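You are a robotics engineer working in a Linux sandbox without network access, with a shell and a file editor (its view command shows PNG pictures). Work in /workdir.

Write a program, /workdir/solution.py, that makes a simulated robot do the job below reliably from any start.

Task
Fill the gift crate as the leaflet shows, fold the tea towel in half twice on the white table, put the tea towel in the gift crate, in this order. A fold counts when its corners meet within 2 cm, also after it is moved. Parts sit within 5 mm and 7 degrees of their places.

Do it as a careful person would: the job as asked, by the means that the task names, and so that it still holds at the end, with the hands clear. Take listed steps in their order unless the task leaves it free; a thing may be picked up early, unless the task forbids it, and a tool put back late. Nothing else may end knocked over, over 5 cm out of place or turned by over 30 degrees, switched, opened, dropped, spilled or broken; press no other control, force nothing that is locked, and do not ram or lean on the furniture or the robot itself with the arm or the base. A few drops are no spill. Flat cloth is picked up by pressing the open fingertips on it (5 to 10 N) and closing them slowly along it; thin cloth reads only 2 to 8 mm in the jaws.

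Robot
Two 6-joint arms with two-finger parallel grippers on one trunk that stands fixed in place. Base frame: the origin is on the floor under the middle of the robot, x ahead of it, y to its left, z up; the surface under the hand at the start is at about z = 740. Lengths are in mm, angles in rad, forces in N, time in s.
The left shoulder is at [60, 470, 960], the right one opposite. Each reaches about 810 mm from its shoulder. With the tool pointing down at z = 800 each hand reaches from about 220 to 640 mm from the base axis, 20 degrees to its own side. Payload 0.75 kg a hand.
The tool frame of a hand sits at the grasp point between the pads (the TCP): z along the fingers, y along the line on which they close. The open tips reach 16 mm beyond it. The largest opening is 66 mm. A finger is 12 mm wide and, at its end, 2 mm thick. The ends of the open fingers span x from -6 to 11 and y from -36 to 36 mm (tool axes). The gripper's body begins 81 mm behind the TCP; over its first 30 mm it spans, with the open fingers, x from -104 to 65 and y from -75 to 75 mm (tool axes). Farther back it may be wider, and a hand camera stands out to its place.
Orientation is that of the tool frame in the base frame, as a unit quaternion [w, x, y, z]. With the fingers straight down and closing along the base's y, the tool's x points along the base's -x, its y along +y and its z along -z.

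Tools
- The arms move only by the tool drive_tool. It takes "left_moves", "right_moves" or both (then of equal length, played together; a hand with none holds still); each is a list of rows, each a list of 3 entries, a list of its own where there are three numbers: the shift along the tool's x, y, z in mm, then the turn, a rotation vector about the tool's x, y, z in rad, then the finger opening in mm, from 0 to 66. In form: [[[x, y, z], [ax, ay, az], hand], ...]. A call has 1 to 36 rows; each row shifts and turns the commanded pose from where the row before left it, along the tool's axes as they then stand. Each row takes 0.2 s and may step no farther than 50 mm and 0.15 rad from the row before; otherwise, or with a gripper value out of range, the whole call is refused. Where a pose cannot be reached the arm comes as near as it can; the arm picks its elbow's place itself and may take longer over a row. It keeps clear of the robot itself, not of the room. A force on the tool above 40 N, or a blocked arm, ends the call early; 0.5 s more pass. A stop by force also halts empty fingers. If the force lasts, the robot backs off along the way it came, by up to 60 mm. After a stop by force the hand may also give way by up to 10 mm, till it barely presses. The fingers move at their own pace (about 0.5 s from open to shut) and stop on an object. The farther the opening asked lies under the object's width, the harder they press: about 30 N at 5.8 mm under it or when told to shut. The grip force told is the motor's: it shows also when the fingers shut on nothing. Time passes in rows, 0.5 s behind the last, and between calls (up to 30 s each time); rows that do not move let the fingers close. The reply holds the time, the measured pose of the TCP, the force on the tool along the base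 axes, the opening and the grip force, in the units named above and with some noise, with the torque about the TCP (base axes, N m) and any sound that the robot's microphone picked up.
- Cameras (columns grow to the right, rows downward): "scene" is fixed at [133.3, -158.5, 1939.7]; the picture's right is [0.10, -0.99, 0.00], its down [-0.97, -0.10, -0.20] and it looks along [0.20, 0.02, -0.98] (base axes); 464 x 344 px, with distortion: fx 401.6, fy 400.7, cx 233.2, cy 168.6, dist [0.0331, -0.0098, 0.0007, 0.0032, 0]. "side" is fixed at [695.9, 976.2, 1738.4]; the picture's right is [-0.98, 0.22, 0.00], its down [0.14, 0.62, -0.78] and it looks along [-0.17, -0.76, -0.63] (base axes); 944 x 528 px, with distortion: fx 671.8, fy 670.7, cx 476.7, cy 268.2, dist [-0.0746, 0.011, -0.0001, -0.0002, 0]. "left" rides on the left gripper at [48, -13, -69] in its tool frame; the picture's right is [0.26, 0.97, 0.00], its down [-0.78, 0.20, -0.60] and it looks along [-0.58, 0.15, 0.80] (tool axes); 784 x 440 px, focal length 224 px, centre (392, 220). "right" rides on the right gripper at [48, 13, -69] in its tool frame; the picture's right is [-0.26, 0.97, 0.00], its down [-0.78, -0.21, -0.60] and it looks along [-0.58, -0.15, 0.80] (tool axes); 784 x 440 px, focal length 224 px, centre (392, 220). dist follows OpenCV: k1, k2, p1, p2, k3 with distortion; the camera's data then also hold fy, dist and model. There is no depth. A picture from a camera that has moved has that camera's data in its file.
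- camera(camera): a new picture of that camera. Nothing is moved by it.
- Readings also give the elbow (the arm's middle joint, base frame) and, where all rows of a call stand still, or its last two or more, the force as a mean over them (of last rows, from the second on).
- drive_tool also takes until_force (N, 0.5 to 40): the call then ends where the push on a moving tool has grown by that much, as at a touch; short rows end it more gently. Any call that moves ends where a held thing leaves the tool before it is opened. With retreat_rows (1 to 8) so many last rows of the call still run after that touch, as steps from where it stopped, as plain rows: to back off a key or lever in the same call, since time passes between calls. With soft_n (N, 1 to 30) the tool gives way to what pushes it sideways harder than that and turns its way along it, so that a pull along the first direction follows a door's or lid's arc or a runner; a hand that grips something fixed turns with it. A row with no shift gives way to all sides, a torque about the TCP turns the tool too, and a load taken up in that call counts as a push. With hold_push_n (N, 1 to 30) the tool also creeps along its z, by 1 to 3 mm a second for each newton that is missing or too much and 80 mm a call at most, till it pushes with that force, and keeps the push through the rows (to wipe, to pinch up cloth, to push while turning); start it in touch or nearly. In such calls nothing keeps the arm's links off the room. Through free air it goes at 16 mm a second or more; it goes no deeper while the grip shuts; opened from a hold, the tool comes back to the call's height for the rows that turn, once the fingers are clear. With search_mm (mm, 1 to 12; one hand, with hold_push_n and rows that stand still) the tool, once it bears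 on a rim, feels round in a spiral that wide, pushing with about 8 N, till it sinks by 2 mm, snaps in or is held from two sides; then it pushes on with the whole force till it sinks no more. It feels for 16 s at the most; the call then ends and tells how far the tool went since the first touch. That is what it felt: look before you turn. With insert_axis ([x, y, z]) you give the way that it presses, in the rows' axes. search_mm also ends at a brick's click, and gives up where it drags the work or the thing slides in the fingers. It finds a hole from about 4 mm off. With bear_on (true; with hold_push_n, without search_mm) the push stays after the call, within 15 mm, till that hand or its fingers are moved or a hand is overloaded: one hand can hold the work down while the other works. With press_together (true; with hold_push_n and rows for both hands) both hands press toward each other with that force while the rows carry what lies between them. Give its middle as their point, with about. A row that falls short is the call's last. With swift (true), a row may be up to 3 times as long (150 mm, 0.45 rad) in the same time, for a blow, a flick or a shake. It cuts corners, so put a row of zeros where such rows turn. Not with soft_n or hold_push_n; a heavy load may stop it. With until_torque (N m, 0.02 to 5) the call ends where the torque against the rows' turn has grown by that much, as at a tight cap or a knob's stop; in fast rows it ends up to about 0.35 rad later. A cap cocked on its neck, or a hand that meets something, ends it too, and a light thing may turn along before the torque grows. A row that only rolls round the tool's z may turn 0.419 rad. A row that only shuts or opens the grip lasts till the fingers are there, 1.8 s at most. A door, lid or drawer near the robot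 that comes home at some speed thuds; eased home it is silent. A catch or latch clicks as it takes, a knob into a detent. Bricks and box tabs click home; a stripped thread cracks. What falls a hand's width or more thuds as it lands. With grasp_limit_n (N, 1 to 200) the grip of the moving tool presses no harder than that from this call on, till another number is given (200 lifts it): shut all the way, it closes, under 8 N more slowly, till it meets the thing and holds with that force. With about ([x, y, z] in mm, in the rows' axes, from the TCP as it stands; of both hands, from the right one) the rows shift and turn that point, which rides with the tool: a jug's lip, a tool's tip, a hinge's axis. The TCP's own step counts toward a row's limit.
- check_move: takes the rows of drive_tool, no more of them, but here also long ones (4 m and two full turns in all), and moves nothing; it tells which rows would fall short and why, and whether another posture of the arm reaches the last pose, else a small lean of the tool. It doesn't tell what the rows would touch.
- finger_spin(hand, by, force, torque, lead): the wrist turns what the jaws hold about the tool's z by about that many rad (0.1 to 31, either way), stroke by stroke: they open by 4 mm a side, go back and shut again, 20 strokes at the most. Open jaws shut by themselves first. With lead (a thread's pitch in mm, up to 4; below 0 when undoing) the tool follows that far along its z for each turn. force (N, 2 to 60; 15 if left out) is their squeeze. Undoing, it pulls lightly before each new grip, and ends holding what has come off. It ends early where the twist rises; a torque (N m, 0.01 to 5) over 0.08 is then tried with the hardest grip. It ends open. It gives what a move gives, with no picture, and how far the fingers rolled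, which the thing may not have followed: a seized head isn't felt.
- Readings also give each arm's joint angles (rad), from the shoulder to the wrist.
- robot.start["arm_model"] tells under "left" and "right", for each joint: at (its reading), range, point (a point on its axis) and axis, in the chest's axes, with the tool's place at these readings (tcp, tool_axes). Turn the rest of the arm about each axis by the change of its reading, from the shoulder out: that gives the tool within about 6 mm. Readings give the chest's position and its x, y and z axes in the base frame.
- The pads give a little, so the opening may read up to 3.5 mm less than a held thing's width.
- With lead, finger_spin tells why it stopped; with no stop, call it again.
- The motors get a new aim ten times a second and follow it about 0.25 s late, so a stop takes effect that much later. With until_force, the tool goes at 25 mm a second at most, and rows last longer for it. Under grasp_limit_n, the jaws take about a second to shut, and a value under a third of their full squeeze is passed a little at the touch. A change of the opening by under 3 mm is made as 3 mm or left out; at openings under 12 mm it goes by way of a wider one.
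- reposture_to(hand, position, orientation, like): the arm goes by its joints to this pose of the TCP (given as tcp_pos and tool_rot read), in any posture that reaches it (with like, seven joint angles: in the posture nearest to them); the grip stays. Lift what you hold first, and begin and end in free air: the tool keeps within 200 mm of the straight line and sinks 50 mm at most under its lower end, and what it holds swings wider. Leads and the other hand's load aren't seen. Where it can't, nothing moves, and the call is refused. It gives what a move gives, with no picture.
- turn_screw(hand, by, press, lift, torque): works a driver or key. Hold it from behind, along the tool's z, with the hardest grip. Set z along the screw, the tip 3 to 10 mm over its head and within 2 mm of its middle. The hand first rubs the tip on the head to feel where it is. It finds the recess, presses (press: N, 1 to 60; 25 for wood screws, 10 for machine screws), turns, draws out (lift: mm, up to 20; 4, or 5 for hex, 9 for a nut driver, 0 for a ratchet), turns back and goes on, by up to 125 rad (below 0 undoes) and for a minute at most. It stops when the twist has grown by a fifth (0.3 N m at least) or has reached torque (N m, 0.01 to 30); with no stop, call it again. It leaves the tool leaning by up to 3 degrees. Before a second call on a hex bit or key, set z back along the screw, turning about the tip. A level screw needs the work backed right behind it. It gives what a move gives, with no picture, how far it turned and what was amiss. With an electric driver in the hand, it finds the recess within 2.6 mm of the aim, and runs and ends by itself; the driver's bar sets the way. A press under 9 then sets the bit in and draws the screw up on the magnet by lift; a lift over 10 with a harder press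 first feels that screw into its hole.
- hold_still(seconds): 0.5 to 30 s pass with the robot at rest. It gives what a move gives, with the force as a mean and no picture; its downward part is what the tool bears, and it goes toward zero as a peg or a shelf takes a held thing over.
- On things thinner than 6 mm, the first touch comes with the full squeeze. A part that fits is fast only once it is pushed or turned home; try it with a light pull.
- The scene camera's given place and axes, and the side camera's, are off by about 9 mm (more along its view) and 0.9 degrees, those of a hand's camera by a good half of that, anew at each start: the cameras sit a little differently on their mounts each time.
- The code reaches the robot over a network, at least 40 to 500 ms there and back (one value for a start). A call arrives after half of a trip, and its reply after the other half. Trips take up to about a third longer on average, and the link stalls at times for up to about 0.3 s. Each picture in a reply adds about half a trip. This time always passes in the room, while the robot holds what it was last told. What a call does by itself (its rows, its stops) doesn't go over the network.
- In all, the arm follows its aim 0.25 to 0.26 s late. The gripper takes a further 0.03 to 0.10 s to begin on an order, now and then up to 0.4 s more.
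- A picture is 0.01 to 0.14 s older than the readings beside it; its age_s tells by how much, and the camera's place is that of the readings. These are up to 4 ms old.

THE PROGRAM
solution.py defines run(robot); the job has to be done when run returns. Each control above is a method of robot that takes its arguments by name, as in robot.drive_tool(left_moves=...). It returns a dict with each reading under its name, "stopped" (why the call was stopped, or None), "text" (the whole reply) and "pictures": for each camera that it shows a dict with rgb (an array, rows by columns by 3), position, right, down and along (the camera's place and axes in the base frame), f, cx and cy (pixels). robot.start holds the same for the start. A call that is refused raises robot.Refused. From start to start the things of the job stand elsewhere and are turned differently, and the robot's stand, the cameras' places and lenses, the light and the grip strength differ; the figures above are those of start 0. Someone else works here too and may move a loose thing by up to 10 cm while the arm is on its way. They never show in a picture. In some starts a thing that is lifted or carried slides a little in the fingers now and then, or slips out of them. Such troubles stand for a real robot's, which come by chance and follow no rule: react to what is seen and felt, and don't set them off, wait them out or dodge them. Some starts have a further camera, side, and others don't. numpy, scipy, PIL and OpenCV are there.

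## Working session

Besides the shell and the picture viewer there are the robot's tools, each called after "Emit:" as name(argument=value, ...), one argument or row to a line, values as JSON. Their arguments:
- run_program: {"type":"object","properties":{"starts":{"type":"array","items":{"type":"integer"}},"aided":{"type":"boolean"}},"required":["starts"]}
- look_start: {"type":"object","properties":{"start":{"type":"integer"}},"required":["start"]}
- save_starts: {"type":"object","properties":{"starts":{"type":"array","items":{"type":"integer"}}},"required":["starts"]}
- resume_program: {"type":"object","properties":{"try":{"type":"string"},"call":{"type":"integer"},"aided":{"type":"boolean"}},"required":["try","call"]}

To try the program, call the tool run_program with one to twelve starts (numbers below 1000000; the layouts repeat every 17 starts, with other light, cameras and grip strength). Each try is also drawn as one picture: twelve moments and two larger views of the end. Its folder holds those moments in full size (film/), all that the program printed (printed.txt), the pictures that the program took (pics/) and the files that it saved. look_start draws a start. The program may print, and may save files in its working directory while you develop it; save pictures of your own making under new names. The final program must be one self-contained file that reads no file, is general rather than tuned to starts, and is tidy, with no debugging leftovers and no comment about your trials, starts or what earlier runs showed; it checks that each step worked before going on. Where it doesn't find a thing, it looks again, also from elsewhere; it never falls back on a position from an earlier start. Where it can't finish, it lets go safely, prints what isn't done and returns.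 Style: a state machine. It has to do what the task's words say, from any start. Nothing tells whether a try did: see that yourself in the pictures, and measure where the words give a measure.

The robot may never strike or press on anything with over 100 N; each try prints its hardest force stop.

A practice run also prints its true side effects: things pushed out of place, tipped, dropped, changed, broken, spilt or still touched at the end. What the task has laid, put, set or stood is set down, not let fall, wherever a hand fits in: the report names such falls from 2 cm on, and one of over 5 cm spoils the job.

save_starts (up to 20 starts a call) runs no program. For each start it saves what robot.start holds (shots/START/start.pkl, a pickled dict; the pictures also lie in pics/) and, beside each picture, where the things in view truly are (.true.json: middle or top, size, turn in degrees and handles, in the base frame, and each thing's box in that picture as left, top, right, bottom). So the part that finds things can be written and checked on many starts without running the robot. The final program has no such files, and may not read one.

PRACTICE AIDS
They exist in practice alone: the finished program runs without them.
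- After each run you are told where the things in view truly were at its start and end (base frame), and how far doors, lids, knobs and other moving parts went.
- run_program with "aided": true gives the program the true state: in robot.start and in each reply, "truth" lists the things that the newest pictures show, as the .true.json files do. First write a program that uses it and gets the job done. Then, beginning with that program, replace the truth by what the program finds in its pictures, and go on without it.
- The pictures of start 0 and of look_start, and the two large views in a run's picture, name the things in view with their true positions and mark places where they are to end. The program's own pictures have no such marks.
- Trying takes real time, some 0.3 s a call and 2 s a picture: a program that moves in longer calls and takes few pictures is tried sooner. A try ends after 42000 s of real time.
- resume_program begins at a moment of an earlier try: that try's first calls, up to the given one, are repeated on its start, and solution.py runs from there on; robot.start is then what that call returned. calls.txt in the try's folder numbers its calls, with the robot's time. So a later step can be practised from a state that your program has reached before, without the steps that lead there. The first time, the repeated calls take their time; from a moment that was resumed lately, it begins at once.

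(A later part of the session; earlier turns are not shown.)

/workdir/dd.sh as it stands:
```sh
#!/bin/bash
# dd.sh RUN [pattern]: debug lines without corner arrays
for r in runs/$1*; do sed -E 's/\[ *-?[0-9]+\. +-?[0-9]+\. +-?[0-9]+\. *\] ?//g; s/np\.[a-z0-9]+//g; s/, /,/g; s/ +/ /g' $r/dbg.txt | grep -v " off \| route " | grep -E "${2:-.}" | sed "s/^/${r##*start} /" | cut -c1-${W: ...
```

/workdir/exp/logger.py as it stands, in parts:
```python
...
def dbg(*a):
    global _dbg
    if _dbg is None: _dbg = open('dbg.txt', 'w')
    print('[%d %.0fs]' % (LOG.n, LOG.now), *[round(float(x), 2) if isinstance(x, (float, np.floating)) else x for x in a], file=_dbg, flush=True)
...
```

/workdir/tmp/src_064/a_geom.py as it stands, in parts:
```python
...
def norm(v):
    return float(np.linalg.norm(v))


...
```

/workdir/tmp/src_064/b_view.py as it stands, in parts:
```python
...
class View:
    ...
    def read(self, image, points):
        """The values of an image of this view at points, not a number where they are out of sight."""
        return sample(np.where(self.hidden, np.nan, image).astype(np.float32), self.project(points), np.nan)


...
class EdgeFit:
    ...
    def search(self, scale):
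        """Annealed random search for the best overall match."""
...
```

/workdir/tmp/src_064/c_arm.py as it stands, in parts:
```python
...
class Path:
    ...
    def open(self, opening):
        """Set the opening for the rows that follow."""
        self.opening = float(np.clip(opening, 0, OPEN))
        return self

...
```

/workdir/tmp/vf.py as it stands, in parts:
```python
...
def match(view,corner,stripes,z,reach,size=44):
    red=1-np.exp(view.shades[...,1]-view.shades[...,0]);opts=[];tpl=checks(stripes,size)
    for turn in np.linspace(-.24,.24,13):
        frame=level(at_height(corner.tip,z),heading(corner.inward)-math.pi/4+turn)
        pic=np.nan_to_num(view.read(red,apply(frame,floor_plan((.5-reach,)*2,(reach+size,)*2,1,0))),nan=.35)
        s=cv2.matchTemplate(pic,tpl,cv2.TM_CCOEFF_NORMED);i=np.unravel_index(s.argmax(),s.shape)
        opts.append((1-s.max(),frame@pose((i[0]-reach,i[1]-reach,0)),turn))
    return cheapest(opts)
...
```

```bash
cd /workdir; cat > tmp/seq.py <<'E'
import re,sys,glob
for d in sorted(glob.glob('runs/'+sys.argv[1]+'*')):
    out=''
    for l in open(d+'/dbg.txt'):
        m=re.match(r'\[(\d+) (\d+)s\] (.*)',l)
        if not m: continue
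        n,t=m[1],m[3].strip()
        if t.startswith('CYCLE'): out+='\n%s c%s@%s: '%(d[-3:],t[6:],n)
        if not out: continue
        if t.startswith('lifted'): out+='L'+re.search(r'\[.*?\]',t)[0].replace(' ','')+' '
        if t.startswith('missed'): out+='m%d '%(float(re.search(r'(\d+)\.\]',t)[1])-740)
        if t.startswith('caught'): out+='c'+t.split()[1]+' '
        if t.startswith('stretch'): out+='S%d '%float(t.split()[1])
        if t.startswith('== '):
            k={'TAKE_EDGE':'EDGE','SPREAD':'sp','TAKE_END':'END','FIRST_FOLD':'F1@'+n,'TURN_TOWEL':'TURN','PEEL_CORNERS':'peel','SECOND_FOLD':'F2','STOW':'STOW','TAKE_DIAGONAL':'D'}.get(t[3:])
            if k: out+=k+' '
        if t.startswith('TROUBLE'): out+='!!'+n+t[7:].split('[')[0]
    print(out)
E
python tmp/seq.py 064_
```

```text
416 c1@313: L[3.1] D c0.0 m219 c1.9 S462 EDGE L[2.2] S268 sp END L[2.2,2.2] sp F1@405 L[0.0,2.4] L[1.9] sp D c1.9 S462 EDGE L[2.2] S234 sp END L[1.9,2.2] sp F1@519 TURN peel L[2.9] L[2.6] F2 L[4.3] STOW !!664 CHECK_STOWED the corners do not meet 
416 c2@671: L[2.9] L[4.3] D m260 m287 c1.2 S229 D m275 c1.0 m136 c1.9 S447 EDGE L[2.2] S256 sp END L[1.9,2.2] sp F1@811 TURN peel L[2.9] L[3.4] F2 !!912 CHECK_SECOND the corners do not meet 
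416 c3@919: L[2.4] D m260 m289 c1.9 !!951 TAKE_DIAGONAL it has left the fingers 
416 c4@958: L[3.1] D c1.4 S430 D c1.9 S459 EDGE L[2.2] S257 sp END L[2.2,2.2] sp F1@1057 L[2.2,2.4] sp END L[2.2,1.9] sp END L[2.2,2.2] sp F1@1135 L[2.4,1.9] sp END L[2.2,1.9] sp END L[2.2,2.2] sp F1@1215 L[1.9,2.2] sp END L[2.4,2.2] sp END L[2.2,2.2] sp F1@1296 L[3.1,2.2] sp D m260 c2.6 S318 D m260 c2.2 S324 D m260 c2.4 S314 D m260 c1.9 S357 D !!1431 TAKE_DIAGONAL the fingers do not catch it 

417 c1@292: L[2.8] D c1.7 S438 EDGE L[1.9] S231 sp END L[2.2,2.4] sp F1@367 L[0.0,2.6] L[2.4] sp D c1.8 S456 EDGE L[0.0] L[2.1] S220 D c0.0 m222 c1.7 S458 EDGE L[2.1] S235 sp D c1.7 S461 EDGE L[2.1] S263 sp END L[2.1,2.0] sp F1@597 L[2.1,2.2] sp END L[2.1,2.2] sp F1@656 TURN peel L[3.1] L[3.9] F2 L[4.6] STOW !!789 CHECK_STOWED again 
417 c2@796: L[2.6] L[2.6] D m260 m260 c2.0 !!844 TAKE_DIAGONAL it has left the fingers 
417 c3@851: L[0.0] L[2.0] D m284 c1.7 S337 D c1.7 S457 EDGE L[2.1] S273 sp D c1.7 S457 EDGE L[2.2] S259 sp D c1.6 S459 EDGE L[0.0] L[2.0] S243 sp END L[2.1,2.1] sp F1@1068 TURN peel L[2.8] L[4.2] F2 L[6.4] STOW 

419 c1@383: L[3.0] D m230 m92 c1.9 S440 EDGE L[1.5] S248 sp END L[2.2,1.9] sp F1@472 L[1.9,2.6] sp D c1.9 S444 EDGE L[1.9] S234 sp END L[1.9,1.9] sp F1@578 TURN peel L[3.0] L[4.4] F2 !!680 CHECK_SECOND the corners do not meet 
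419 c2@687: L[3.0] D m260 m260 c4.1 S178 D m260 m260 m310 c2.6 S182 D m260 m260 m265 c3.3 S173 D m260 m260 m287 c2.6 S201 D !!811 TAKE_DIAGONAL the fingers do not catch it 
419 c3@818: L[1.5] D c1.9 S432 EDGE L[0.0] L[2.2] S255 sp END L[2.6,1.9] sp F1@906 L[1.9,4.8] sp D c1.9 S460 EDGE L[1.9] S266 sp END L[2.2,2.2] sp F1@1012 TURN peel L[3.3] L[3.3] F2 L[4.8] STOW !!1140 CHECK_STOWED the corners do not meet 

421 c1@403: L[3.1] D c1.6 S454 EDGE L[2.2] S262 sp END L[2.2,1.9] sp F1@481 TURN peel L[4.3] L[4.3] F2 !!576 CHECK_SECOND the corners do not meet 
421 c2@583: L[3.1] D m260 m260 c4.3 S200 D m260 m260 c1.9 S280 D m260 c4.7 S343 D m260 m264 c2.2 S318 D !!695 TAKE_DIAGONAL the fingers do not catch it 
421 c3@702: L[2.5] D m260 c1.9 S296 D m294 c0.9 m114 c1.9 S392 D c1.9 S456 EDGE L[1.9] S254 sp D m171 m180 c1.6 S455 EDGE L[1.9] S229 sp END L[1.9,2.2] sp F1@907 L[2.2,3.1] sp END L[1.9,2.2] sp END L[1.9,1.9] sp END L[2.2,2.2] sp F1@1008 TURN peel L[4.7] L[4.0] F2 L[7.1] STOW 

423 c1@316: L[2.6] D c1.9 S452 EDGE L[1.9] S241 sp END L[2.2,1.9] sp END L[2.2,1.9] sp F1@411 L[2.2,0.0] L[2.6] sp END L[1.9,1.9] sp F1@479 L[0.0,3.0] L[2.6] sp END L[1.9,2.2] sp F1@546 L[1.9,2.2] sp END L[2.6,1.9] sp F1@603 TURN peel L[5.2] L[3.3] F2 L[3.7] STOW !!740 CHECK_STOWED the corners do not meet 
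423 c2@747: L[2.2] L[3.0] D m260 m260 c2.2 S213 D m260 c1.9 S370 D c1.9 S460 EDGE L[2.2] S270 sp D c7.4 S452 EDGE L[2.2] !!914 TAKE_EDGE it has left the fingers 
423 c3@921: L[3.0] D c0.0 m173 c1.9 S453 D c1.1 S457 EDGE L[2.2] S215 D c0.0 m191 c1.9 S456 EDGE L[2.2] S255 sp D c1.9 S457 EDGE L[1.9] S233 sp END L[1.9,2.2] sp F1@1134 TURN peel L[3.3] L[4.4] F2 !!1230 CHECK_SECOND the corners do not meet 

425 c1@274: L[5.0] D m185 c1.5 S453 EDGE L[2.1] S217 D c1.6 S458 EDGE L[2.3] S244 sp END L[1.4,2.2] sp F1@399 L[2.3,2.2] sp END L[2.0,2.0] sp F1@458 TURN peel L[4.5] L[4.3] F2 !!553 CHECK_SECOND the corners do not meet 
425 c2@560: L[8.4] D m87 m87 m88 m89 m88 m88 !!602 TAKE_DIAGONAL the fingers do not catch it 
425 c3@610: L[4.7] D m89 m88 m89 m85 m87 m87 !!652 TAKE_DIAGONAL the fingers do not catch it 
425 c4@660: L[2.2] D m85 m279 m221 m140 c1.5 S384 D c1.6 S463 EDGE L[1.9] S246 sp END L[2.0,2.1] sp F1@779 L[2.3,2.1] sp END L[2.1,2.1] sp F1@838 L[2.0,2.0] sp END L[2.4,2.0] sp F1@895 TURN peel L[3.0] L[4.2] F2 !!990 CHECK_SECOND the corners do not meet 

426 c1@336: L[2.9] D c0.0 m210 c1.6 S455 EDGE L[1.9] S236 sp END L[2.2,1.9] sp F1@423 L[1.6,3.5] sp D c1.9 S454 EDGE L[2.2] S235 sp END L[2.2,2.6] sp F1@530 L[2.2,2.6] sp D c1.6 S459 EDGE L[1.9] S268 sp END L[2.2,2.6] sp F1@637 L[2.2,3.2] sp D c1.6 S455 EDGE L[2.2] S236 sp END L[1.9,2.2] sp END L[2.2,2.2] sp F1@764 TURN peel L[3.2] L[2.9] F2 L[3.8] STOW !!891 CHECK_STOWED the corners do not meet 
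426 c2@898: L[1.9] L[3.8] D m294 c1.9 S345 D c2.2 S459 EDGE L[2.6] S229 sp END L[2.2,2.6] sp F1@1014 L[2.2,2.6] sp D m260 c1.6 S331 D m260 c1.6 S375 D c0.0 m196 c0.0 m176 c0.0 m152 c0.0 m184 c0.0 m159 c0.0 m179 !!1186 TAKE_DIAGONAL the fingers do not catch it 

428 c1@366: L[3.7] D c1.9 S451 EDGE L[1.4] S254 sp END L[2.0,2.0] sp F1@445 L[0.0,2.7] L[2.6] sp END L[2.0,2.2] sp F1@512 L[2.0,3.2] sp D c1.9 S458 EDGE L[1.9] S255 sp END L[2.0,2.0] sp F1@617 TURN peel L[2.4] !!671 CLAMP_CORNERS the fingers do not hold two flat layers 
428 c2@679: L[2.0] D c2.2 S388 D c1.9 S461 EDGE L[2.0] S251 sp END L[2.0,2.0] sp F1@775 TURN peel L[2.7] L[4.1] F2 L[3.6] STOW !!912 CHECK_STOWED again 
428 c3@919: L[2.7] L[7.5] D m260 m260 m274 c2.2 S171 D m260 c1.9 S392 D m222 m159 c0.0 m160 m181 c0.0 m164 m178 !!1065 TAKE_DIAGONAL the fingers do not catch it 

429 c1@296: L[3.3] D c1.8 S455 EDGE L[2.1] S264 sp END L[2.1,2.1] sp F1@376 L[1.8,3.0] sp D c0.0 m205 c1.8 S456 EDGE L[0.0] L[1.8] S250 sp D m284 m98 c2.1 S424 EDGE L[2.1] S276 sp D c0.6 m169 c1.8 S448 EDGE L[2.1] S261 sp END L[2.1,2.1] sp F1@624 L[2.1,2.1] sp END L[2.1,2.1] sp F1@682 TURN peel L[4.2] L[3.6] F2 L[5.1] STOW !!808 CHECK_STOWED again 
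429 c2@815: L[2.1] L[2.1] D m260 m281 m177 c1.8 S271 D m292 m133 c1.8 S370 D m261 c1.8 S451 EDGE !!948 TAKE_EDGE the hands cannot get there 

430 c1@395: L[2.4] D c1.6 S451 EDGE L[2.0] S236 sp END L[2.0,2.4] sp F1@474 TURN peel L[2.8] L[4.4] F2 L[3.2] STOW !!626 CHECK_STOWED the corners do not meet 
430 c2@633: L[2.8] L[2.8] D m260 m260 m266 c4.0 S167 D m260 m260 m272 c2.8 S200 D m260 m260 m283 c2.4 S219 D m260 c8.4 S336 D !!774 TAKE_DIAGONAL the fingers do not catch it 
430 c3@781: L[4.0] D m217 c1.6 S455 D c1.6 S455 EDGE L[2.4] S232 sp END L[2.0,2.0] sp F1@887 TURN peel L[4.4] L[3.6] F2 !!987 CHECK_SECOND the corners do not meet 
430 c4@994: L[3.6] D m260 m289 c3.2 S249 D c0.0 m252 c2.4 S409 EDGE L[2.0] S270 sp D m228 c1.6 S459 EDGE L[2.0] S236 sp END L[2.0,2.0] sp F1@1168 TURN peel L[2.8] L[6.4] F2 L[6.4] STOW 

431 c1@344: L[3.0] D c1.6 S448 EDGE L[1.9] S239 sp END L[2.4,2.0] sp F1@421 TURN peel L[3.8] L[3.9] F2 !!517 CHECK_SECOND the corners do not meet 
431 c2@524: L[3.6] D m260 m260 c0.0 m230 c2.5 S228 D m260 m294 c2.5 S213 D m260 c0.0 m156 c1.8 S352 D c7.7 !!657 TAKE_DIAGONAL it has left the fingers 
431 c3@664: L[2.7] D c1.9 S424 EDGE L[2.0] S269 sp D c1.8 S459 EDGE L[1.9] S212 D m185 c0.0 m159 m166 m192 c1.6 S456 EDGE L[2.3] S255 sp END L[2.1,2.3] sp END L[1.9,2.1] sp F1@893 TURN peel L[3.3] L[3.2] F2 !!995 CHECK_SECOND the corners do not meet 
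431 c4@1002: L[2.1] D m260 m290 c2.0 S252 D m260 c2.3 S342 D m260 c7.5 !!1085 TAKE_DIAGONAL it has left the fingers 

432 c1@291: L[3.0] D c1.6 S454 EDGE L[1.9] S265 sp END L[1.9,2.1] sp F1@370 TURN peel L[5.0] L[5.1] F2 L[3.1] STOW !!514 CHECK_STOWED again 
432 c2@521: L[4.3] L[2.2] D m85 m86 m86 m85 m87 m85 !!580 TAKE_DIAGONAL the fingers do not catch it 
432 c3@588: L[5.1] D m85 m86 m84 m86 m84 m284 !!628 TAKE_DIAGONAL the fingers do not catch it 
432 c4@635: L[4.3] D m86 m85 m85 m86 m86 m86 !!677 TAKE_DIAGONAL the fingers do not catch it 
432 c5@685: L[5.2] D m86 m86 m86 m85 m85 m85 !!727 TAKE_DIAGONAL the fingers do not catch it 
432 c6@735: L[3.3] D m86 m86 m85 m85 m87 m85 !!777 TAKE_DIAGONAL the fingers do not catch it 
432 c7@785: L[1.9] D c0.0 m225 c1.8 S418 D c1.9 S461 EDGE L[2.5] S230 sp D c1.9 S459 EDGE L[2.2] S255 sp D c1.8 S455 EDGE L[2.4] S230 sp D m197 c1.8 S454 EDGE L[2.2] S257 sp !!1028 SPREAD it does not lie flat 
```

```bash
cd /workdir; cat > tmp/hang.py <<'E'
import re,sys,glob,numpy as np
for d in sorted(sum((glob.glob('runs/'+p+'*') for p in sys.argv[1:]),[])):
    L=open(d+'/dbg.txt').read().split('\n')
    for i,l in enumerate(L):
        if 'CYCLE' in l and 'CYCLE 1' not in l:
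            prev=[x for x in L[:i] if 'TROUBLE' in x][-1].split('TROUBLE')[1].split('[')[0]
            out=[]
            for x in L[i:i+40]:
                if ' lifted' in x: out.append('\n     L'+re.search(r'lifted (\[.*?\])',x)[1])
                if ' drew' in x:
                    v=[np.array([float(k) for k in re.findall(r'-?\d+\.?\d*',s)]) for s in re.findall(r'\[([^\]]*)\]',x)[2:]]
                    if len(v)==5 and v[0][2]>1100: out.append('h%d %s'%(v[0][2]-740,[int(np.linalg.norm(c-v[0])) for c in v[1:]]))
                if 'missed' in x or 'caught' in x: break
            print(d[5:],l.split(']')[0][1:],prev,*out)
E
python tmp/hang.py 064_ 063_ | cut -c1-200
```

```text
063_start400 364 478s  TAKE_EDGE it is out of reach  
     L[2.2] h596 [17, 150, 394, 347]
063_start401 554 839s  CHECK_STOWED again  
     L[1.9] h513 [97, 240, 380, 309] 
     L[4.1] h586 [287, 247, 125, 126] h460 [281, 237, 138, 146]
063_start402 580 797s  CHECK_STOWED again  
     L[1.9] h527 [86, 234, 382, 316] 
     L[4.6] h599 [26, 242, 419, 306] h600 [27, 250, 411, 295]
063_start403 547 788s  CHECK_STOWED again  
     L[1.9] h525 [86, 232, 375, 307] 
     L[7.2] h600 [62, 206, 411, 345] h602 [58, 208, 413, 349]
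063_start404 561 787s  CHECK_STOWED again  
     L[2.1] h516 [93, 246, 390, 305] 
     L[2.7] h604 [53, 202, 355, 284] h470 [55, 215, 373, 301]
063_start405 682 1008s  CHECK_STOWED again  
     L[4.4] h524 [100, 225, 224, 108] 
     L[2.9] h606 [96, 242, 294, 142] h476 [114, 255, 295, 188]
063_start406 685 1042s  CHECK_STOWED again  
     L[2.2] h525 [230, 101, 98, 244] 
     L[3.9] h599 [168, 52, 52, 173] h469 [162, 70, 80, 175]
063_start407 394 488s  TAKE_EDGE the hands cannot get there  
     L[3.3] h605 [61, 134, 405, 350]
063_start410 547 733s  CHECK_STOWED again  
     L[1.8] h525 [96, 246, 361, 263] 
     L[2.5] h603 [44, 177, 373, 319] h472 [46, 182, 371, 303]
063_start411 597 854s  CHECK_STOWED again  
     L[1.9] h527 [106, 234, 352, 277] 
     L[6.1] h608 [71, 168, 368, 327] h479 [67, 162, 365, 337]
063_start414 623 924s  CHECK_STOWED again  
     L[1.9] h524 [114, 233, 380, 304] 
     L[1.9] h606 [124, 267, 326, 219] h478 [135, 277, 330, 235]
063_start415 358 569s  TAKE_DIAGONAL the fingers do not catch it  
     L[8.4] h598 [419, 349, 51, 197]
064_start416 671 931s  CHECK_STOWED the corners do not meet  
     L[2.9] h524 [91, 236, 225, 103] 
     L[4.3] h600 [134, 236, 244, 141]
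064_start416 919 1327s  CHECK_SECOND the corners do not meet  
     L[2.4] h606 [190, 244, 254, 212]
064_start416 958 1390s  TAKE_DIAGONAL it has left the fingers  
     L[3.1] h606 [250, 388, 238, 20]
064_start417 796 1152s  CHECK_STOWED again  
     L[2.6] h525 [115, 231, 233, 111] 
     L[2.6] h600 [213, 164, 215, 201]
064_start417 851 1262s  TAKE_DIAGONAL it has left the fingers  
     L[0.0] 
     L[2.0] h604 [334, 197, 132, 290]
064_start419 687 1139s  CHECK_SECOND the corners do not meet  
     L[3.0] h606 [165, 182, 186, 178]
064_start419 818 1362s  TAKE_DIAGONAL the fingers do not catch it  
     L[1.5] h611 [393, 288, 75, 263]
064_start421 583 745s  CHECK_SECOND the corners do not meet  
     L[3.1] h592 [72, 167, 67, 75]
064_start421 702 923s  TAKE_DIAGONAL the fingers do not catch it  
     L[2.5] h607 [35, 218, 250, 28]
064_start423 747 1307s  CHECK_STOWED the corners do not meet  
     L[2.2] h523 [95, 241, 237, 106] 
     L[3.0] h602 [70, 157, 162, 67]
064_start423 921 1638s  TAKE_EDGE it has left the fingers  
     L[3.0] h607 [9, 250, 468, 359]
064_start425 560 1012s  CHECK_SECOND the corners do not meet  
     L[8.4] h601 [181, 232, 273, 246]
064_start425 610 1106s  TAKE_DIAGONAL the fingers do not catch it  
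     L[4.7] h600 [210, 99, 148, 196]
064_start425 660 1206s  TAKE_DIAGONAL the fingers do not catch it  
     L[2.2] h604 [210, 320, 215, 73]
064_start426 898 1308s  CHECK_STOWED the corners do not meet  
     L[1.9] h524 [296, 376, 240, 88] 
     L[3.8] h599 [64, 131, 325, 268]
064_start428 679 970s  CLAMP_CORNERS the fingers do not hold two flat layers  
     L[2.0] h611 [86, 283, 389, 276]
064_start428 919 1372s  CHECK_STOWED again  
     L[2.7] h528 [90, 233, 107, 35] 
     L[7.5] h601 [58, 187, 53, 20]
064_start429 815 1371s  CHECK_STOWED again  
     L[2.1] h524 [119, 227, 232, 114] 
     L[2.1] h605 [256, 259, 184, 184]
064_start430 633 846s  CHECK_STOWED the corners do not meet  
     L[2.8] h525 [98, 232, 236, 119] 
     L[2.8] h602 [123, 119, 141, 107]
064_start430 781 1075s  TAKE_DIAGONAL the fingers do not catch it  
     L[4.0] h598 [220, 15, 365, 438]
064_start430 994 1415s  CHECK_SECOND the corners do not meet  
     L[3.6] h604 [244, 201, 225, 239]
064_start431 524 702s  CHECK_SECOND the corners do not meet  
     L[3.6] h606 [69, 153, 72, 71]
064_start431 664 893s  TAKE_DIAGONAL it has left the fingers  
     L[2.7] h604 [256, 389, 260, 54]
064_start431 1002 1430s  CHECK_SECOND the corners do not meet  
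     L[2.1] h606 [188, 250, 256, 194]
064_start432 521 743s  CHECK_STOWED again  
     L[4.3] h526 [103, 131, 104, 110] 
     L[2.2] h604 [130, 140, 339, 323]
064_start432 588 866s  TAKE_DIAGONAL the fingers do not catch it  
     L[5.1] h604 [133, 115, 321, 326]
064_start432 635 944s  TAKE_DIAGONAL the fingers do not catch it  
     L[4.3] h604 [56, 108, 192, 263]
064_start432 685 1023s  TAKE_DIAGONAL the fingers do not catch it  
     L[5.2] h606 [23, 203, 223, 203]
064_start432 735 1106s  TAKE_DIAGONAL the fingers do not catch it  
     L[3.3] h603 [54, 206, 247, 173]
064_start432 785 1185s  TAKE_DIAGONAL the fingers do not catch it  
     L[1.9] h604 [91, 165, 406, 374]
```

```bash
cd /workdir; W=200 ./dd.sh 064_ 'CHECK1|F1 unp' | sed -e 's/CHECK1//' | awk '/unpinched/{u=$0; sub(/.*unpinched/,"",u); next} {if($4=="left"){a=$0; sub(/ left \(.*/,"",a)} else {b=$0; sub(/.*s\]  right/,"R",b); print a, b, "| unp", u}}' | cut -c1-200
```

```text
416 [423 537s]  left 0.11 [10. -7.] [-36. -7.] R 0.11 [ 5. -6.] [-4. -9.] left (20,-1,9) right (11,2,2) | unp  left (22,-3,8) right (21,-1,4)
416 [537 723s]  left 0.08 [-6. 2.] [-6. 6.] R 0.12 [-5. 1.] [-5. 3.] left (-15,-7,2) right (-4,2,5) | unp  left (-4,-5,2) right (7,2,4)
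416 [829 1183s]  left 0.09 [-2. -2.] [-4. -0.] R 0.11 [-1. 4.] [ 4. -2.] left (-13,-6,0) right (1,6,11) | unp  left (3,-1,2) right (2,5,11)
416 [1075 1575s]  left 0.07 [ 1. -1.] [-26. -5.] R 0.13 [-10. -1.] [-16. -4.] left (27,5,3) right (26,-6,-18) | unp  left (29,5,0) right (24,-8,-18)
416 [1153 1708s]  left 0.2 [ -4. -13.] [-11. -2.] R 0.16 [9. 6.] [-20. 1.] left (8,-12,4) right (8,-5,-8) | unp  left (24,-4,5) right (25,-12,-11)
416 [1233 1841s]  left 0.1 [ -4. -11.] [-34. -2.] R 0.13 [ 2. -3.] [ 1. -8.] left (31,-7,4) right (2,2,-1) | unp  left (39,-4,3) right (0,-7,-11)
416 [1314 1973s]  left 0.05 [17. -7.] [-1. -4.] R 0.22 [12. -9.] [ 13. -11.] left (11,-4,2) right (1,-4,2) | unp  left (5,-2,3) right (2,-7,-12)
417 [385 505s]  left 0.26 [-16. -2.] [-2. 2.] R 0.1 [-2. 3.] [-4. 4.] left (26,2,1) right (-1,2,2) | unp  left (26,2,5) right (11,2,2)
417 [615 869s]  left 0.19 [ -4. -10.] [-24. -8.] R 0.13 [ 4. -4.] [-5. -8.] left (8,-12,0) right (11,6,3) | unp  left (22,0,1) right (20,4,3)
417 [674 966s]  left 0.09 [3. 0.] [-3. 1.] R 0.11 [2. 4.] [-0. -0.] left (5,1,8) right (-4,8,0) | unp  left (12,-3,4) right (10,3,-4)
417 [1086 1640s]  left 0.12 [-3. -4.] [-0. 3.] R 0.13 [1. 7.] [-3. 1.] left (1,-9,5) right (4,5,1) | unp  left (14,-11,0) right (12,0,-3)
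419 [490 764s]  left 0.07 [ 18. -11.] [-29. -8.] R 0.11 [-8. -2.] [ -4. -11.] left (17,-2,1) right (-8,7,3) | unp  left (18,-1,1) right (20,4,3)
419 [596 971s]  left 0.08 [-0. 1.] [-0. 2.] R 0.09 [-1. 1.] [-0. 1.] left (-4,1,2) right (-2,2,5) | unp  left (6,1,1) right (7,3,4)
419 [924 1563s]  left 0.13 [-11. -4.] [-9. -1.] R 0.24 [-8. 10.] [-3. -5.] left (-12,-4,0) right (-4,14,0) | unp  left (2,-2,2) right (15,5,-4)
419 [1030 1767s]  left 0.08 [ 1. -5.] [4. 5.] R 0.1 [10. -1.] [ 0. -0.] left (-5,-8,0) right (9,-5,2) | unp  left (-1,-7,0) right (13,0,2)
421 [499 603s]  left 0.1 [ 4. -4.] [ 6. -2.] R 0.13 [-8. 3.] [-10. 4.] left (-1,-1,2) right (1,5,2) | unp  left (12,-2,-2) right (7,9,2)
421 [925 1261s]  left 0.14 [-1. 3.] [-11. 4.] R 0.13 [-3. 18.] [-6. 7.] left (9,0,4) right (5,14,2) | unp  left (28,1,4) right (28,7,2)
421 [1026 1434s]  left 0.1 [-0. 2.] [2. 7.] R 0.1 [0. 3.] [-3. 4.] left (-1,-4,1) right (4,3,4) | unp  left (11,-1,0) right (12,2,4)
423 [429 700s]  left 0.11 [-1. 4.] [-0. 7.] R 0.13 [-1. 11.] [-18. 8.] left (-7,0,2) right (16,1,2) | unp  left (4,-2,2) right (28,-1,2)
423 [497 825s]  left 0.18 [ 20. -11.] [-3. 1.] R 0.14 [-9. 3.] [-23. 0.] left (18,-6,2) right (16,-1,4) | unp  left (16,-6,2) right (25,0,2)
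423 [564 951s]  left 0.09 [ 1. -2.] [-21. -2.] R 0.1 [11. 8.] [-12. 3.] left (21,2,2) right (20,7,3) | unp  left (28,1,3) right (26,6,3)
423 [621 1066s]  left 0.12 [2. 1.] [-0. 4.] R 0.09 [-0. 1.] [-4. -1.] left (3,-3,8) right (4,0,4) | unp  left (7,-4,9) right (12,1,2)
423 [1152 2053s]  left 0.08 [-4. -1.] [-3. 3.] R 0.1 [3. 2.] [1. 1.] left (-8,-4,0) right (0,1,3) | unp  left (4,0,1) right (9,0,3)
425 [417 712s]  left 0.13 [11. 2.] [2. 4.] R 0.08 [4. 5.] [3. 1.] left (11,0,6) right (1,5,4) | unp  left (15,0,8) right (6,5,3)
425 [476 833s]  left 0.07 [-1. 1.] [0. 7.] R 0.08 [-1. 2.] [-5. -0.] left (0,-6,5) right (3,0,2) | unp  left (11,-4,5) right (14,0,-2)
425 [797 1467s]  left 0.15 [-1. -2.] [-24. -2.] R 0.13 [-3. 0.] [-4. -3.] left (14,-2,-4) right (-10,9,4) | unp  left (29,5,-6) right (7,6,3)
425 [856 1585s]  left 0.13 [10. 8.] [-1. 8.] R 0.09 [-1. 5.] [-3. 2.] left (8,4,5) right (1,5,3) | unp  left (11,3,5) right (10,5,-2)
425 [913 1702s]  left 0.12 [-1. -3.] [-6. 2.] R 0.07 [-1. 3.] [-1. -1.] left (5,-5,2) right (1,2,4) | unp  left (16,-8,-6) right (12,4,0)
426 [441 565s]  left 0.25 [17. -4.] [ 1. -1.] R 0.12 [-11. 13.] [-6. -3.] left (9,-3,0) right (-9,17,2) | unp  left (14,1,-6) right (14,10,2)
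426 [548 739s]  left 0.12 [ 8. -9.] [-1. -3.] R 0.16 [-11. 4.] [ 1. -6.] left (2,-16,0) right (-13,15,3) | unp  left (11,-12,-1) right (17,11,7)
426 [655 916s]  left 0.14 [15. -5.] [3. 1.] R 0.22 [-7. 4.] [-5. -1.] left (1,-10,1) right (2,7,6) | unp  left (1,-10,0) right (25,7,11)
426 [782 1128s]  left 0.11 [ 0. -3.] [1. 3.] R 0.12 [-3. 1.] [-2. -2.] left (3,-6,6) right (-1,4,-1) | unp  left (13,-2,2) right (5,2,0)
426 [1032 1530s]  left 0.09 [ -1. -17.] [3. 0.] R 0.1 [17. 20.] [ 0. -7.] left (-3,-15,2) right (21,12,14) | unp  left (0,-14,-2) right (32,16,11)
428 [463 596s]  left 0.25 [ 3. -14.] [-7. -2.] R 0.1 [ 9. -4.] [-4. -2.] left (6,-11,-1) right (13,-6,3) | unp  left (14,-7,-1) right (23,-5,3)
428 [530 709s]  left 0.08 [-1. 1.] [-9. 2.] R 0.38 [15. 3.] [0. 3.] left (6,1,2) right (18,1,2) | unp  left (15,1,-6) right (27,1,3)
428 [635 892s]  left 0.08 [ 3. -2.] [0. 2.] R 0.15 [2. 6.] [-4. 3.] left (2,-1,0) right (6,4,3) | unp  left (12,-3,-4) right (10,5,6)
428 [793 1164s]  left 0.07 [2. 5.] [1. 8.] R 0.1 [2. 5.] [-2. 0.] left (3,3,6) right (4,3,7) | unp  left (11,1,13) right (14,3,4)
429 [394 609s]  left 0.15 [15. 2.] [-6. 3.] R 0.09 [-7. 1.] [-7. 2.] left (12,2,-1) right (-8,2,2) | unp  left (23,5,2) right (7,3,2)
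429 [642 1057s]  left 0.11 [18. -8.] [-0. -3.] R 0.12 [-7. 1.] [-2. -8.] left (10,-6,-2) right (-2,4,3) | unp  left (13,-3,-3) right (19,0,3)
429 [700 1164s]  left 0.07 [-0. -0.] [-2. 2.] R 0.08 [ 1. -0.] [ 1. -2.] left (3,-2,5) right (2,1,2) | unp  left (16,-1,2) right (10,1,3)
430 [492 622s]  left 0.08 [3. 4.] [4. 6.] R 0.07 [0. 4.] [2. 1.] left (-1,4,1) right (-2,3,3) | unp  left (8,3,1) right (9,4,3)
430 [905 1273s]  left 0.11 [1. 2.] [-1. 3.] R 0.07 [ 2. -1.] [ 2. -5.] left (6,1,13) right (-6,4,0) | unp  left (6,0,12) right (3,3,2)
430 [1186 1712s]  left 0.08 [-3. 3.] [-3. 4.] R 0.07 [ 3. -4.] [-1. -5.] left (-5,-1,2) right (4,-2,3) | unp  left (-1,-2,1) right (8,-2,3)
431 [439 560s]  left 0.13 [-5. -2.] [-3. 3.] R 0.09 [1. 5.] [-2. 2.] left (-2,-5,1) right (2,5,1) | unp  left (13,-1,-5) right (9,3,2)
431 [911 1287s]  left 0.11 [-3. -3.] [-1. 4.] R 0.09 [ 2. -1.] [ 2. -0.] left (-4,-6,1) right (-1,0,6) | unp  left (10,-1,-2) right (5,2,3)
432 [388 527s]  left 0.08 [2. 3.] [3. 6.] R 0.1 [4. 5.] [2. 3.] left (-2,1,3) right (3,1,2) | unp  left (9,1,1) right (6,2,2)
```

```bash
cd /workdir; cat tmp/f1c.py; python tmp/f1c.py 063_; python tmp/f1c.py 064_
```

```text
import sys,pickle,glob,re,numpy as np
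np.set_printoptions(linewidth=200,suppress=True,precision=1)
for d in sorted(sum([glob.glob('runs/%s*'%a) for a in sys.argv[1:]],[])):
    txt=open(d+'/dbg.txt').read()
    f=open(d+'/log.pkl','rb'); T={}; R={}
    while True:
        try: n,name,kw,r,t=pickle.load(f)
        except Exception: break
        if 'left_force' in r: R[n]=r
        for t in r.get('truth') or []:
            if t['name']=='tea towel' and name=='camera': T[n]=np.array(t['own_corners'])
    for m in re.finditer(r'\[(\d+) \S+\] F1 order (\d) (\d) (\d) (\d)',txt):
        n0=int(m[1]); o=[int(x) for x in m.groups()[1:]]
        op=re.search(r'\[(\d+) \S+\] +opened',txt[m.end():]); pa=re.search(r'\[(\d+) \S+\] +patted',txt[m.end():])
        if not op or not pa: continue
        n1,n2=int(op[1]),int(pa[1])
        try: ref=T[n0+3][o]; A=T[n1][o]; B=T[n2][o]
        except Exception: continue
        r=R[max(k for k in R if k<n1)]
        s=''
        for side,b,t in (('left',0,1),('right',3,2)):
            q=r[side+'_tool_rot']; w,x,y,z=q
            Y=np.array([2*(x*y-w*z),1-2*(x*x+z*z),2*(y*z+w*x)]); Z=np.array([2*(x*z+w*y),2*(y*z-w*x),1-2*(x*x+y*y)])
            s+=' | %s x%3d hang(%3d,%3d,%2d) bot %3d top %3d -> %3d %3d  F%s lean%2d %s'%(side[0],ref[b][0],*(ref[t]-ref[b]*[1,1,0]-[0,0,740]),A[b][0]-ref[b][0],A[t][0]-ref[b][0],B[b][0]-ref[b][0],B[t][0]-ref[b][0],np.round(r[side+'_force']).astype(int),np.degrees(np.arccos(-Z[2])),'DRAG' if A[b][0]-ref[b][0]<-7 else 'loop' if A[t][0]-A[b][0]>10 else '    ')
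        print(d[5:8],d[-3:],s)
063 401  | l x283 hang( 58, -3,30) bot   4 top   6 ->  -1  -1  F[ 3 -2  0] lean 8      | r x282 hang( 53,  6,15) bot   6 top   5 ->   1   0  F[2 1 3] lean 9     
063 401  | l x277 hang( 60,-10,22) bot   6 top   7 ->   3  -1  F[ 3 -4  2] lean 8      | r x273 hang( 52,  4,18) bot   5 top   7 ->  -1  -9  F[4 5 1] lean 8     
063 402  | l x337 hang( 59, -3,25) bot   1 top   5 ->  -3  -3  F[ 5 -4  1] lean14      | r x345 hang( 56,  9,28) bot   6 top   7 ->   1   1  F[4 4 1] lean12     
063 402  | l x328 hang( 54, -2,31) bot   1 top   5 ->  -3  -2  F[ 6 -4  2] lean13      | r x332 hang( 60,  3,30) bot   3 top   5 ->  -2  -2  F[4 4 3] lean12     
063 403  | l x288 hang( 58, -7,28) bot   6 top   7 ->   3   4  F[ 3 -4  2] lean 7      | r x274 hang( 54,  0,19) bot   8 top   7 ->   5   5  F[4 5 4] lean 8     
063 403  | l x283 hang( 53,-12,37) bot   6 top   6 ->   0  -3  F[ 3 -3  3] lean 7      | r x270 hang( 59,  4,20) bot   5 top   5 ->  -1  -2  F[4 3 4] lean 8     
063 404  | l x261 hang( 58,  4,20) bot   3 top   7 ->   1   2  F[ 3 -3  1] lean 6      | r x273 hang( 63,  9,16) bot   5 top   6 ->   0   3  F[3 4 3] lean13     
063 405  | l x311 hang( 54,  3,22) bot   4 top  25 ->   5   5  F[ 3 -3  2] lean 8 loop | r x326 hang( 51,  7,22) bot   4 top   5 ->  -1  -1  F[3 3 0] lean15     
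063 405  | l x347 hang( 54, -1,18) bot   1 top   8 ->  -2  -4  F[ 3 -4  1] lean16      | r x332 hang( 49, 12,33) bot -12 top  21 -> -17   4  F[4 5 2] lean16 DRAG
063 406  | l x276 hang( 46,-19,30) bot   7 top   4 ->   5  -6  F[ 3 -4  0] lean 7      | r x257 hang( 44, -3,30) bot -23 top   1 -> -28 -13  F[4 4 2] lean 7 DRAG
063 406  | l x276 hang( 58,-14,26) bot   2 top  30 ->  -6  -9  F[ 4 -5  1] lean 7 loop | r x263 hang( 58,  8,32) bot -16 top  23 -> -23   2  F[4 5 2] lean 6 DRAG
063 407  | l x280 hang( 58, -4,25) bot -18 top   1 -> -20 -13  F[ 4 -4  2] lean13 DRAG | r x279 hang( 54, 10,30) bot   5 top   6 ->   1  -6  F[4 4 2] lean 4     
063 407  | l x287 hang( 60, -7,25) bot   4 top  16 ->   1  13  F[ 2 -3  0] lean14 loop | r x280 hang( 51, 10,30) bot   5 top   5 ->   1   1  F[3 2 1] lean 4     
063 410  | l x344 hang( 56, -9,25) bot   2 top   7 ->  -3  -3  F[ 4 -3  1] lean14      | r x326 hang( 57,  6,39) bot   6 top   4 ->   2   0  F[3 3 3] lean15     
063 411  | l x342 hang( 58, -8,26) bot   6 top   4 ->   2   0  F[ 5 -4  3] lean14      | r x343 hang( 55,  6,16) bot   4 top   6 ->   0   0  F[2 2 2] lean12     
063 411  | l x336 hang( 57, -3,20) bot  -4 top   2 ->  -6  -3  F[ 5 -5  4] lean14      | r x327 hang( 51, 12,32) bot   0 top   3 ->  -4  -3  F[4 4 2] lean11     
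063 414  | l x349 hang( 52,-10,29) bot   4 top   1 ->   0  -9  F[ 4 -4  0] lean13      | r x320 hang( 39,  8,20) bot  -8 top   9 -> -13  -7  F[4 4 3] lean17 DRAG
063 414  | l x348 hang( 48,-18,29) bot  -3 top   2 ->  -5  -3  F[ 3 -4  0] lean13      | r x341 hang( 66,  5,28) bot   4 top   4 ->   0  -1  F[4 4 2] lean17     
063 415  | l x335 hang( 54,-19,35) bot -13 top   5 -> -18 -13  F[ 5 -4  3] lean16 DRAG | r x319 hang( 57,  5,25) bot  -1 top  19 ->  -8  -4  F[5 4 3] lean 8 loop
064 416  | l x276 hang( 50,-12,29) bot -14 top   9 -> -37 -17  F[ 4 -5  2] lean 6 DRAG | r x260 hang( 57, 13,35) bot  -2 top  26 ->  -4   7  F[3 4 2] lean 7 loop
064 416  | l x270 hang( 55,  0,34) bot  18 top  13 ->   9  -6  F[ 3 -3  3] lean 6      | r x285 hang( 52, 17,26) bot   6 top  12 ->  -1  -5  F[3 3 1] lean 8     
064 416  | l x270 hang( 53, -4,32) bot   9 top  12 ->   5  -8  F[ 4 -5  2] lean 5      | r x278 hang( 51, 19,36) bot   7 top   8 ->   2   3  F[2 4 2] lean 8     
064 416  | l x266 hang( 61,  1,27) bot -22 top   6 -> -27   0  F[ 1 -1  2] lean 7 DRAG | r x305 hang( 60,  2,30) bot   8 top  33 ->   5  31  F[4 3 2] lean15 loop
064 416  | l x279 hang( 60, -8,23) bot  -6 top  16 -> -11  -3  F[ 3 -5  1] lean 6 loop | r x308 hang( 50, -1,30) bot   6 top  33 ->  -1   7  F[4 6 0] lean15 loop
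064 416  | l x280 hang( 70, -6,23) bot -10 top  31 -> -13  18  F[ 4 -4  2] lean13 DRAG | r x296 hang( 47, -9,28) bot  -4 top  -2 -> -16 -14  F[3 4 2] lean 7     
064 416  | l x298 hang( 60, -9,24) bot   7 top  14 ->  -2   9  F[ 4 -6  2] lean 6      | r x308 hang( 50, -5,33) bot   6 top   8 ->  -5  -4  F[4 5 1] lean 8     
064 417  | l x260 hang( 68, -3,15) bot   6 top  32 ->  -2  24  F[ 4 -4  4] lean 7 loop | r x260 hang( 52,  9,20) bot   2 top  12 ->  -2  -3  F[3 4 2] lean 8     
064 417  | l x284 hang( 50,-10,34) bot -17 top   6 -> -24 -16  F[ 4 -4  1] lean 5 DRAG | r x269 hang( 52, 10,34) bot  -3 top  22 ->  -7   4  F[3 4 2] lean 7 loop
064 417  | l x277 hang( 54,-10,48) bot  -1 top  13 ->  -5   0  F[ 4 -4  3] lean 6 loop | r x296 hang( 55, 13,40) bot   3 top  14 ->   1  -3  F[3 4 0] lean 8 loop
064 417  | l x294 hang( 51, -6,34) bot   1 top  17 ->  -7  -6  F[ 4 -4  2] lean 6 loop | r x275 hang( 54,  6,28) bot   0 top  12 ->  -4   0  F[4 6 2] lean 8 loop
064 419  | l x334 hang( 54, -5,18) bot -13 top   3 -> -29 -12  F[ 4 -4  2] lean13 DRAG | r x319 hang( 47, 16,21) bot   4 top  31 ->  -1  -9  F[4 4 2] lean12 loop
064 419  | l x361 hang( 57,-10,25) bot   6 top  12 ->   1  -3  F[ 5 -4  1] lean13      | r x353 hang( 54,  8,30) bot   5 top  12 ->   2   0  F[5 4 1] lean12     
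064 419  | l x352 hang( 54,-13,45) bot  10 top  12 ->   1 -11  F[ 4 -4  2] lean13      | r x326 hang( 50, 13,33) bot   1 top  20 ->  -4  -8  F[3 5 1] lean12 loop
064 419  | l x364 hang( 54, -9,28) bot   3 top   4 ->   1  -4  F[ 5 -5  2] lean14      | r x348 hang( 59, 11,25) bot   6 top  19 ->   3  12  F[4 5 1] lean12 loop
064 421  | l x265 hang( 56, -4,17) bot   9 top  22 ->   4   3  F[ 4 -4  4] lean 6 loop | r x262 hang( 56, 21,23) bot   0 top   9 ->  -7  -6  F[4 5 5] lean 6     
064 421  | l x256 hang( 59, -3,21) bot  -4 top  28 ->  -8   1  F[ 4 -3  4] lean 6 loop | r x267 hang( 53, 17,29) bot  -7 top  22 -> -10  -5  F[4 5 2] lean13 loop
064 421  | l x281 hang( 54, -5,29) bot   3 top  14 ->  -1  -2  F[ 4 -2  1] lean 7 loop | r x281 hang( 58, 10,28) bot   3 top  15 ->  -5  -1  F[5 3 2] lean13 loop
064 423  | l x275 hang( 63,-13,25) bot  12 top  16 ->   7   0  F[ 4 -3  1] lean 8      | r x269 hang( 64,  5,28) bot -14 top  14 -> -17  -1  F[3 4 2] lean 7 DRAG
064 423  | l x283 hang( 56, -8,26) bot   3 top  26 ->  -3  15  F[ 3 -4  1] lean 7 loop | r x280 hang( 56, 15,26) bot -13 top  19 -> -24  -8  F[5 5 3] lean 6 DRAG
064 423  | l x262 hang( 62,-11,26) bot -12 top  23 -> -19   2  F[ 4 -5  4] lean 8 DRAG | r x276 hang( 53, 19,45) bot  -3 top  30 -> -10  10  F[4 5 4] lean 6 loop
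064 423  | l x288 hang( 51,-14,45) bot   0 top   8 ->  -3   0  F[ 4 -5  2] lean 7      | r x283 hang( 52,  8,19) bot  -2 top  11 ->  -4   0  F[4 5 3] lean 6 loop
064 423  | l x279 hang( 58, -6,28) bot   6 top  10 ->   2  -6  F[ 3 -4  1] lean 8      | r x273 hang( 54,  8,29) bot   3 top  12 ->   0   0  F[3 4 2] lean 6     
064 425  | l x264 hang( 59,-14,39) bot   2 top  20 ->  -1  10  F[ 4 -6  0] lean13 loop | r x260 hang( 58, 12,12) bot   6 top  12 ->   1   2  F[3 4 3] lean 5     
064 425  | l x296 hang( 53,-18,33) bot  -4 top   8 ->  -6  -6  F[ 4 -6  0] lean21 loop | r x284 hang( 58,  6,25) bot   1 top  16 ->  -5  -2  F[4 3 3] lean 5 loop
064 425  | l x303 hang( 63, -5,29) bot -23 top   6 -> -26 -12  F[ 3 -3  1] lean20 DRAG | r x293 hang( 57,  9,26) bot  10 top  17 ->   5  -5  F[4 4 3] lean 4     
064 425  | l x265 hang( 50,-15,30) bot  -3 top  12 ->  -3   5  F[ 4 -6  0] lean13 loop | r x276 hang( 56, 14,26) bot   0 top  11 ->  -3  -2  F[5 4 1] lean 4 loop
064 425  | l x289 hang( 59,-13,45) bot  -5 top  11 ->  -9  -4  F[ 4 -6 -1] lean20 loop | r x295 hang( 58, 13,24) bot   5 top  17 ->  -1   0  F[4 4 2] lean 5 loop
064 426  | l x335 hang( 47, -5,22) bot   4 top  23 ->  -4   5  F[ 4 -4  2] lean16 loop | r x325 hang( 48, 10,20) bot   6 top  24 ->  -2 -11  F[5 5 4] lean14 loop
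064 426  | l x337 hang( 54,-11,27) bot   2 top  12 ->  -3  -1  F[ 4 -4  1] lean16      | r x324 hang( 65, 11,51) bot  13 top  34 ->   2 -11  F[4 6 1] lean15 loop
064 426  | l x344 hang( 54, -8,29) bot   5 top   9 ->   1   2  F[ 3 -4  0] lean16      | r x334 hang( 66, 10,54) bot   0 top  32 ->  -7  -5  F[5 4 1] lean15 loop
064 426  | l x310 hang( 62, -8,32) bot   2 top  16 ->  -2   1  F[ 4 -4  2] lean 9 loop | r x329 hang( 57,  4,36) bot  -1 top   5 ->  -7  -8  F[4 3 2] lean15     
064 426  | l x337 hang( 50,-13,38) bot   3 top   6 ->   1  -2  F[ 3 -4  0] lean16      | r x325 hang( 65, 25,41) bot   7 top  43 ->   3  24  F[5 4 3] lean14 loop
064 428  | l x359 hang( 53, -9,29) bot  -4 top  10 ->  -8  -2  F[ 5 -5  0] lean14 loop | r x349 hang( 51, 12,32) bot  -1 top  27 ->  -4   9  F[5 4 2] lean11 loop
064 428  | l x341 hang( 58, -5,30) bot  -4 top  13 ->  -8  -2  F[ 5 -4  0] lean14 loop | r x344 hang( 56, 12,21) bot   1 top  31 ->   0  18  F[5 4 0] lean19 loop
064 428  | l x362 hang( 58,-15,29) bot   3 top  15 ->  -1   1  F[ 4 -5  3] lean14 loop | r x338 hang( 55,  6,37) bot  -4 top  10 ->  -6   0  F[4 5 1] lean12 loop
064 428  | l x358 hang( 49,-12,33) bot  -1 top  10 ->  -3   0  F[ 5 -4  1] lean14 loop | r x339 hang( 52,  6,35) bot   0 top  14 ->  -3   1  F[5 5 1] lean12 loop
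064 429  | l x279 hang( 57, -3,27) bot   1 top  24 ->  -6   6  F[ 5 -4  3] lean 9 loop | r x281 hang( 50, 11,27) bot   6 top  13 ->   1  -7  F[3 4 3] lean 6     
064 429  | l x280 hang( 51,-12,28) bot   3 top  17 ->  -1   9  F[ 3 -4  2] lean 8 loop | r x263 hang( 50,  8,27) bot   3 top  25 ->  -3  -5  F[3 4 2] lean 7 loop
064 429  | l x276 hang( 58, -9,30) bot  -1 top  15 ->  -3   0  F[ 4 -5  0] lean 8 loop | r x266 hang( 57,  8,32) bot   1 top  11 ->  -1   1  F[2 5 1] lean 6     
064 430  | l x275 hang( 53, -9,32) bot   9 top  17 ->   4   3  F[ 5 -4  3] lean 6      | r x265 hang( 57,  4,22) bot   7 top  16 ->   2   0  F[4 5 1] lean 7     
064 430  | l x273 hang( 50,-15,36) bot   6 top   9 ->  -1   5  F[ 3 -3  3] lean 6      | r x267 hang( 56,  3,30) bot  11 top  13 ->   7   1  F[4 2 1] lean 6     
064 430  | l x289 hang( 61, -7,25) bot   9 top   8 ->   2  -3  F[ 3 -4  2] lean 4      | r x290 hang( 54, 14,23) bot   3 top  11 ->  -2   2  F[5 4 3] lean 6     
064 431  | l x333 hang( 61,-12,25) bot   5 top  19 ->  -3  -5  F[ 4 -2  1] lean 7 loop | r x310 hang( 54, -4, 9) bot   7 top  15 ->   0   2  F[4 3 3] lean17     
064 431  | l x334 hang( 60, -1,27) bot   4 top  15 ->  -1  -5  F[ 4 -4  0] lean14 loop | r x349 hang( 49, 11,24) bot   5 top  10 ->   1   0  F[4 3 3] lean16     
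064 432  | l x325 hang( 55, -3,32) bot   5 top  13 ->   3   1  F[ 4 -5  1] lean16      | r x332 hang( 59,  6,26) bot   5 top  11 ->   2   5  F[5 4 1] lean 7     
```

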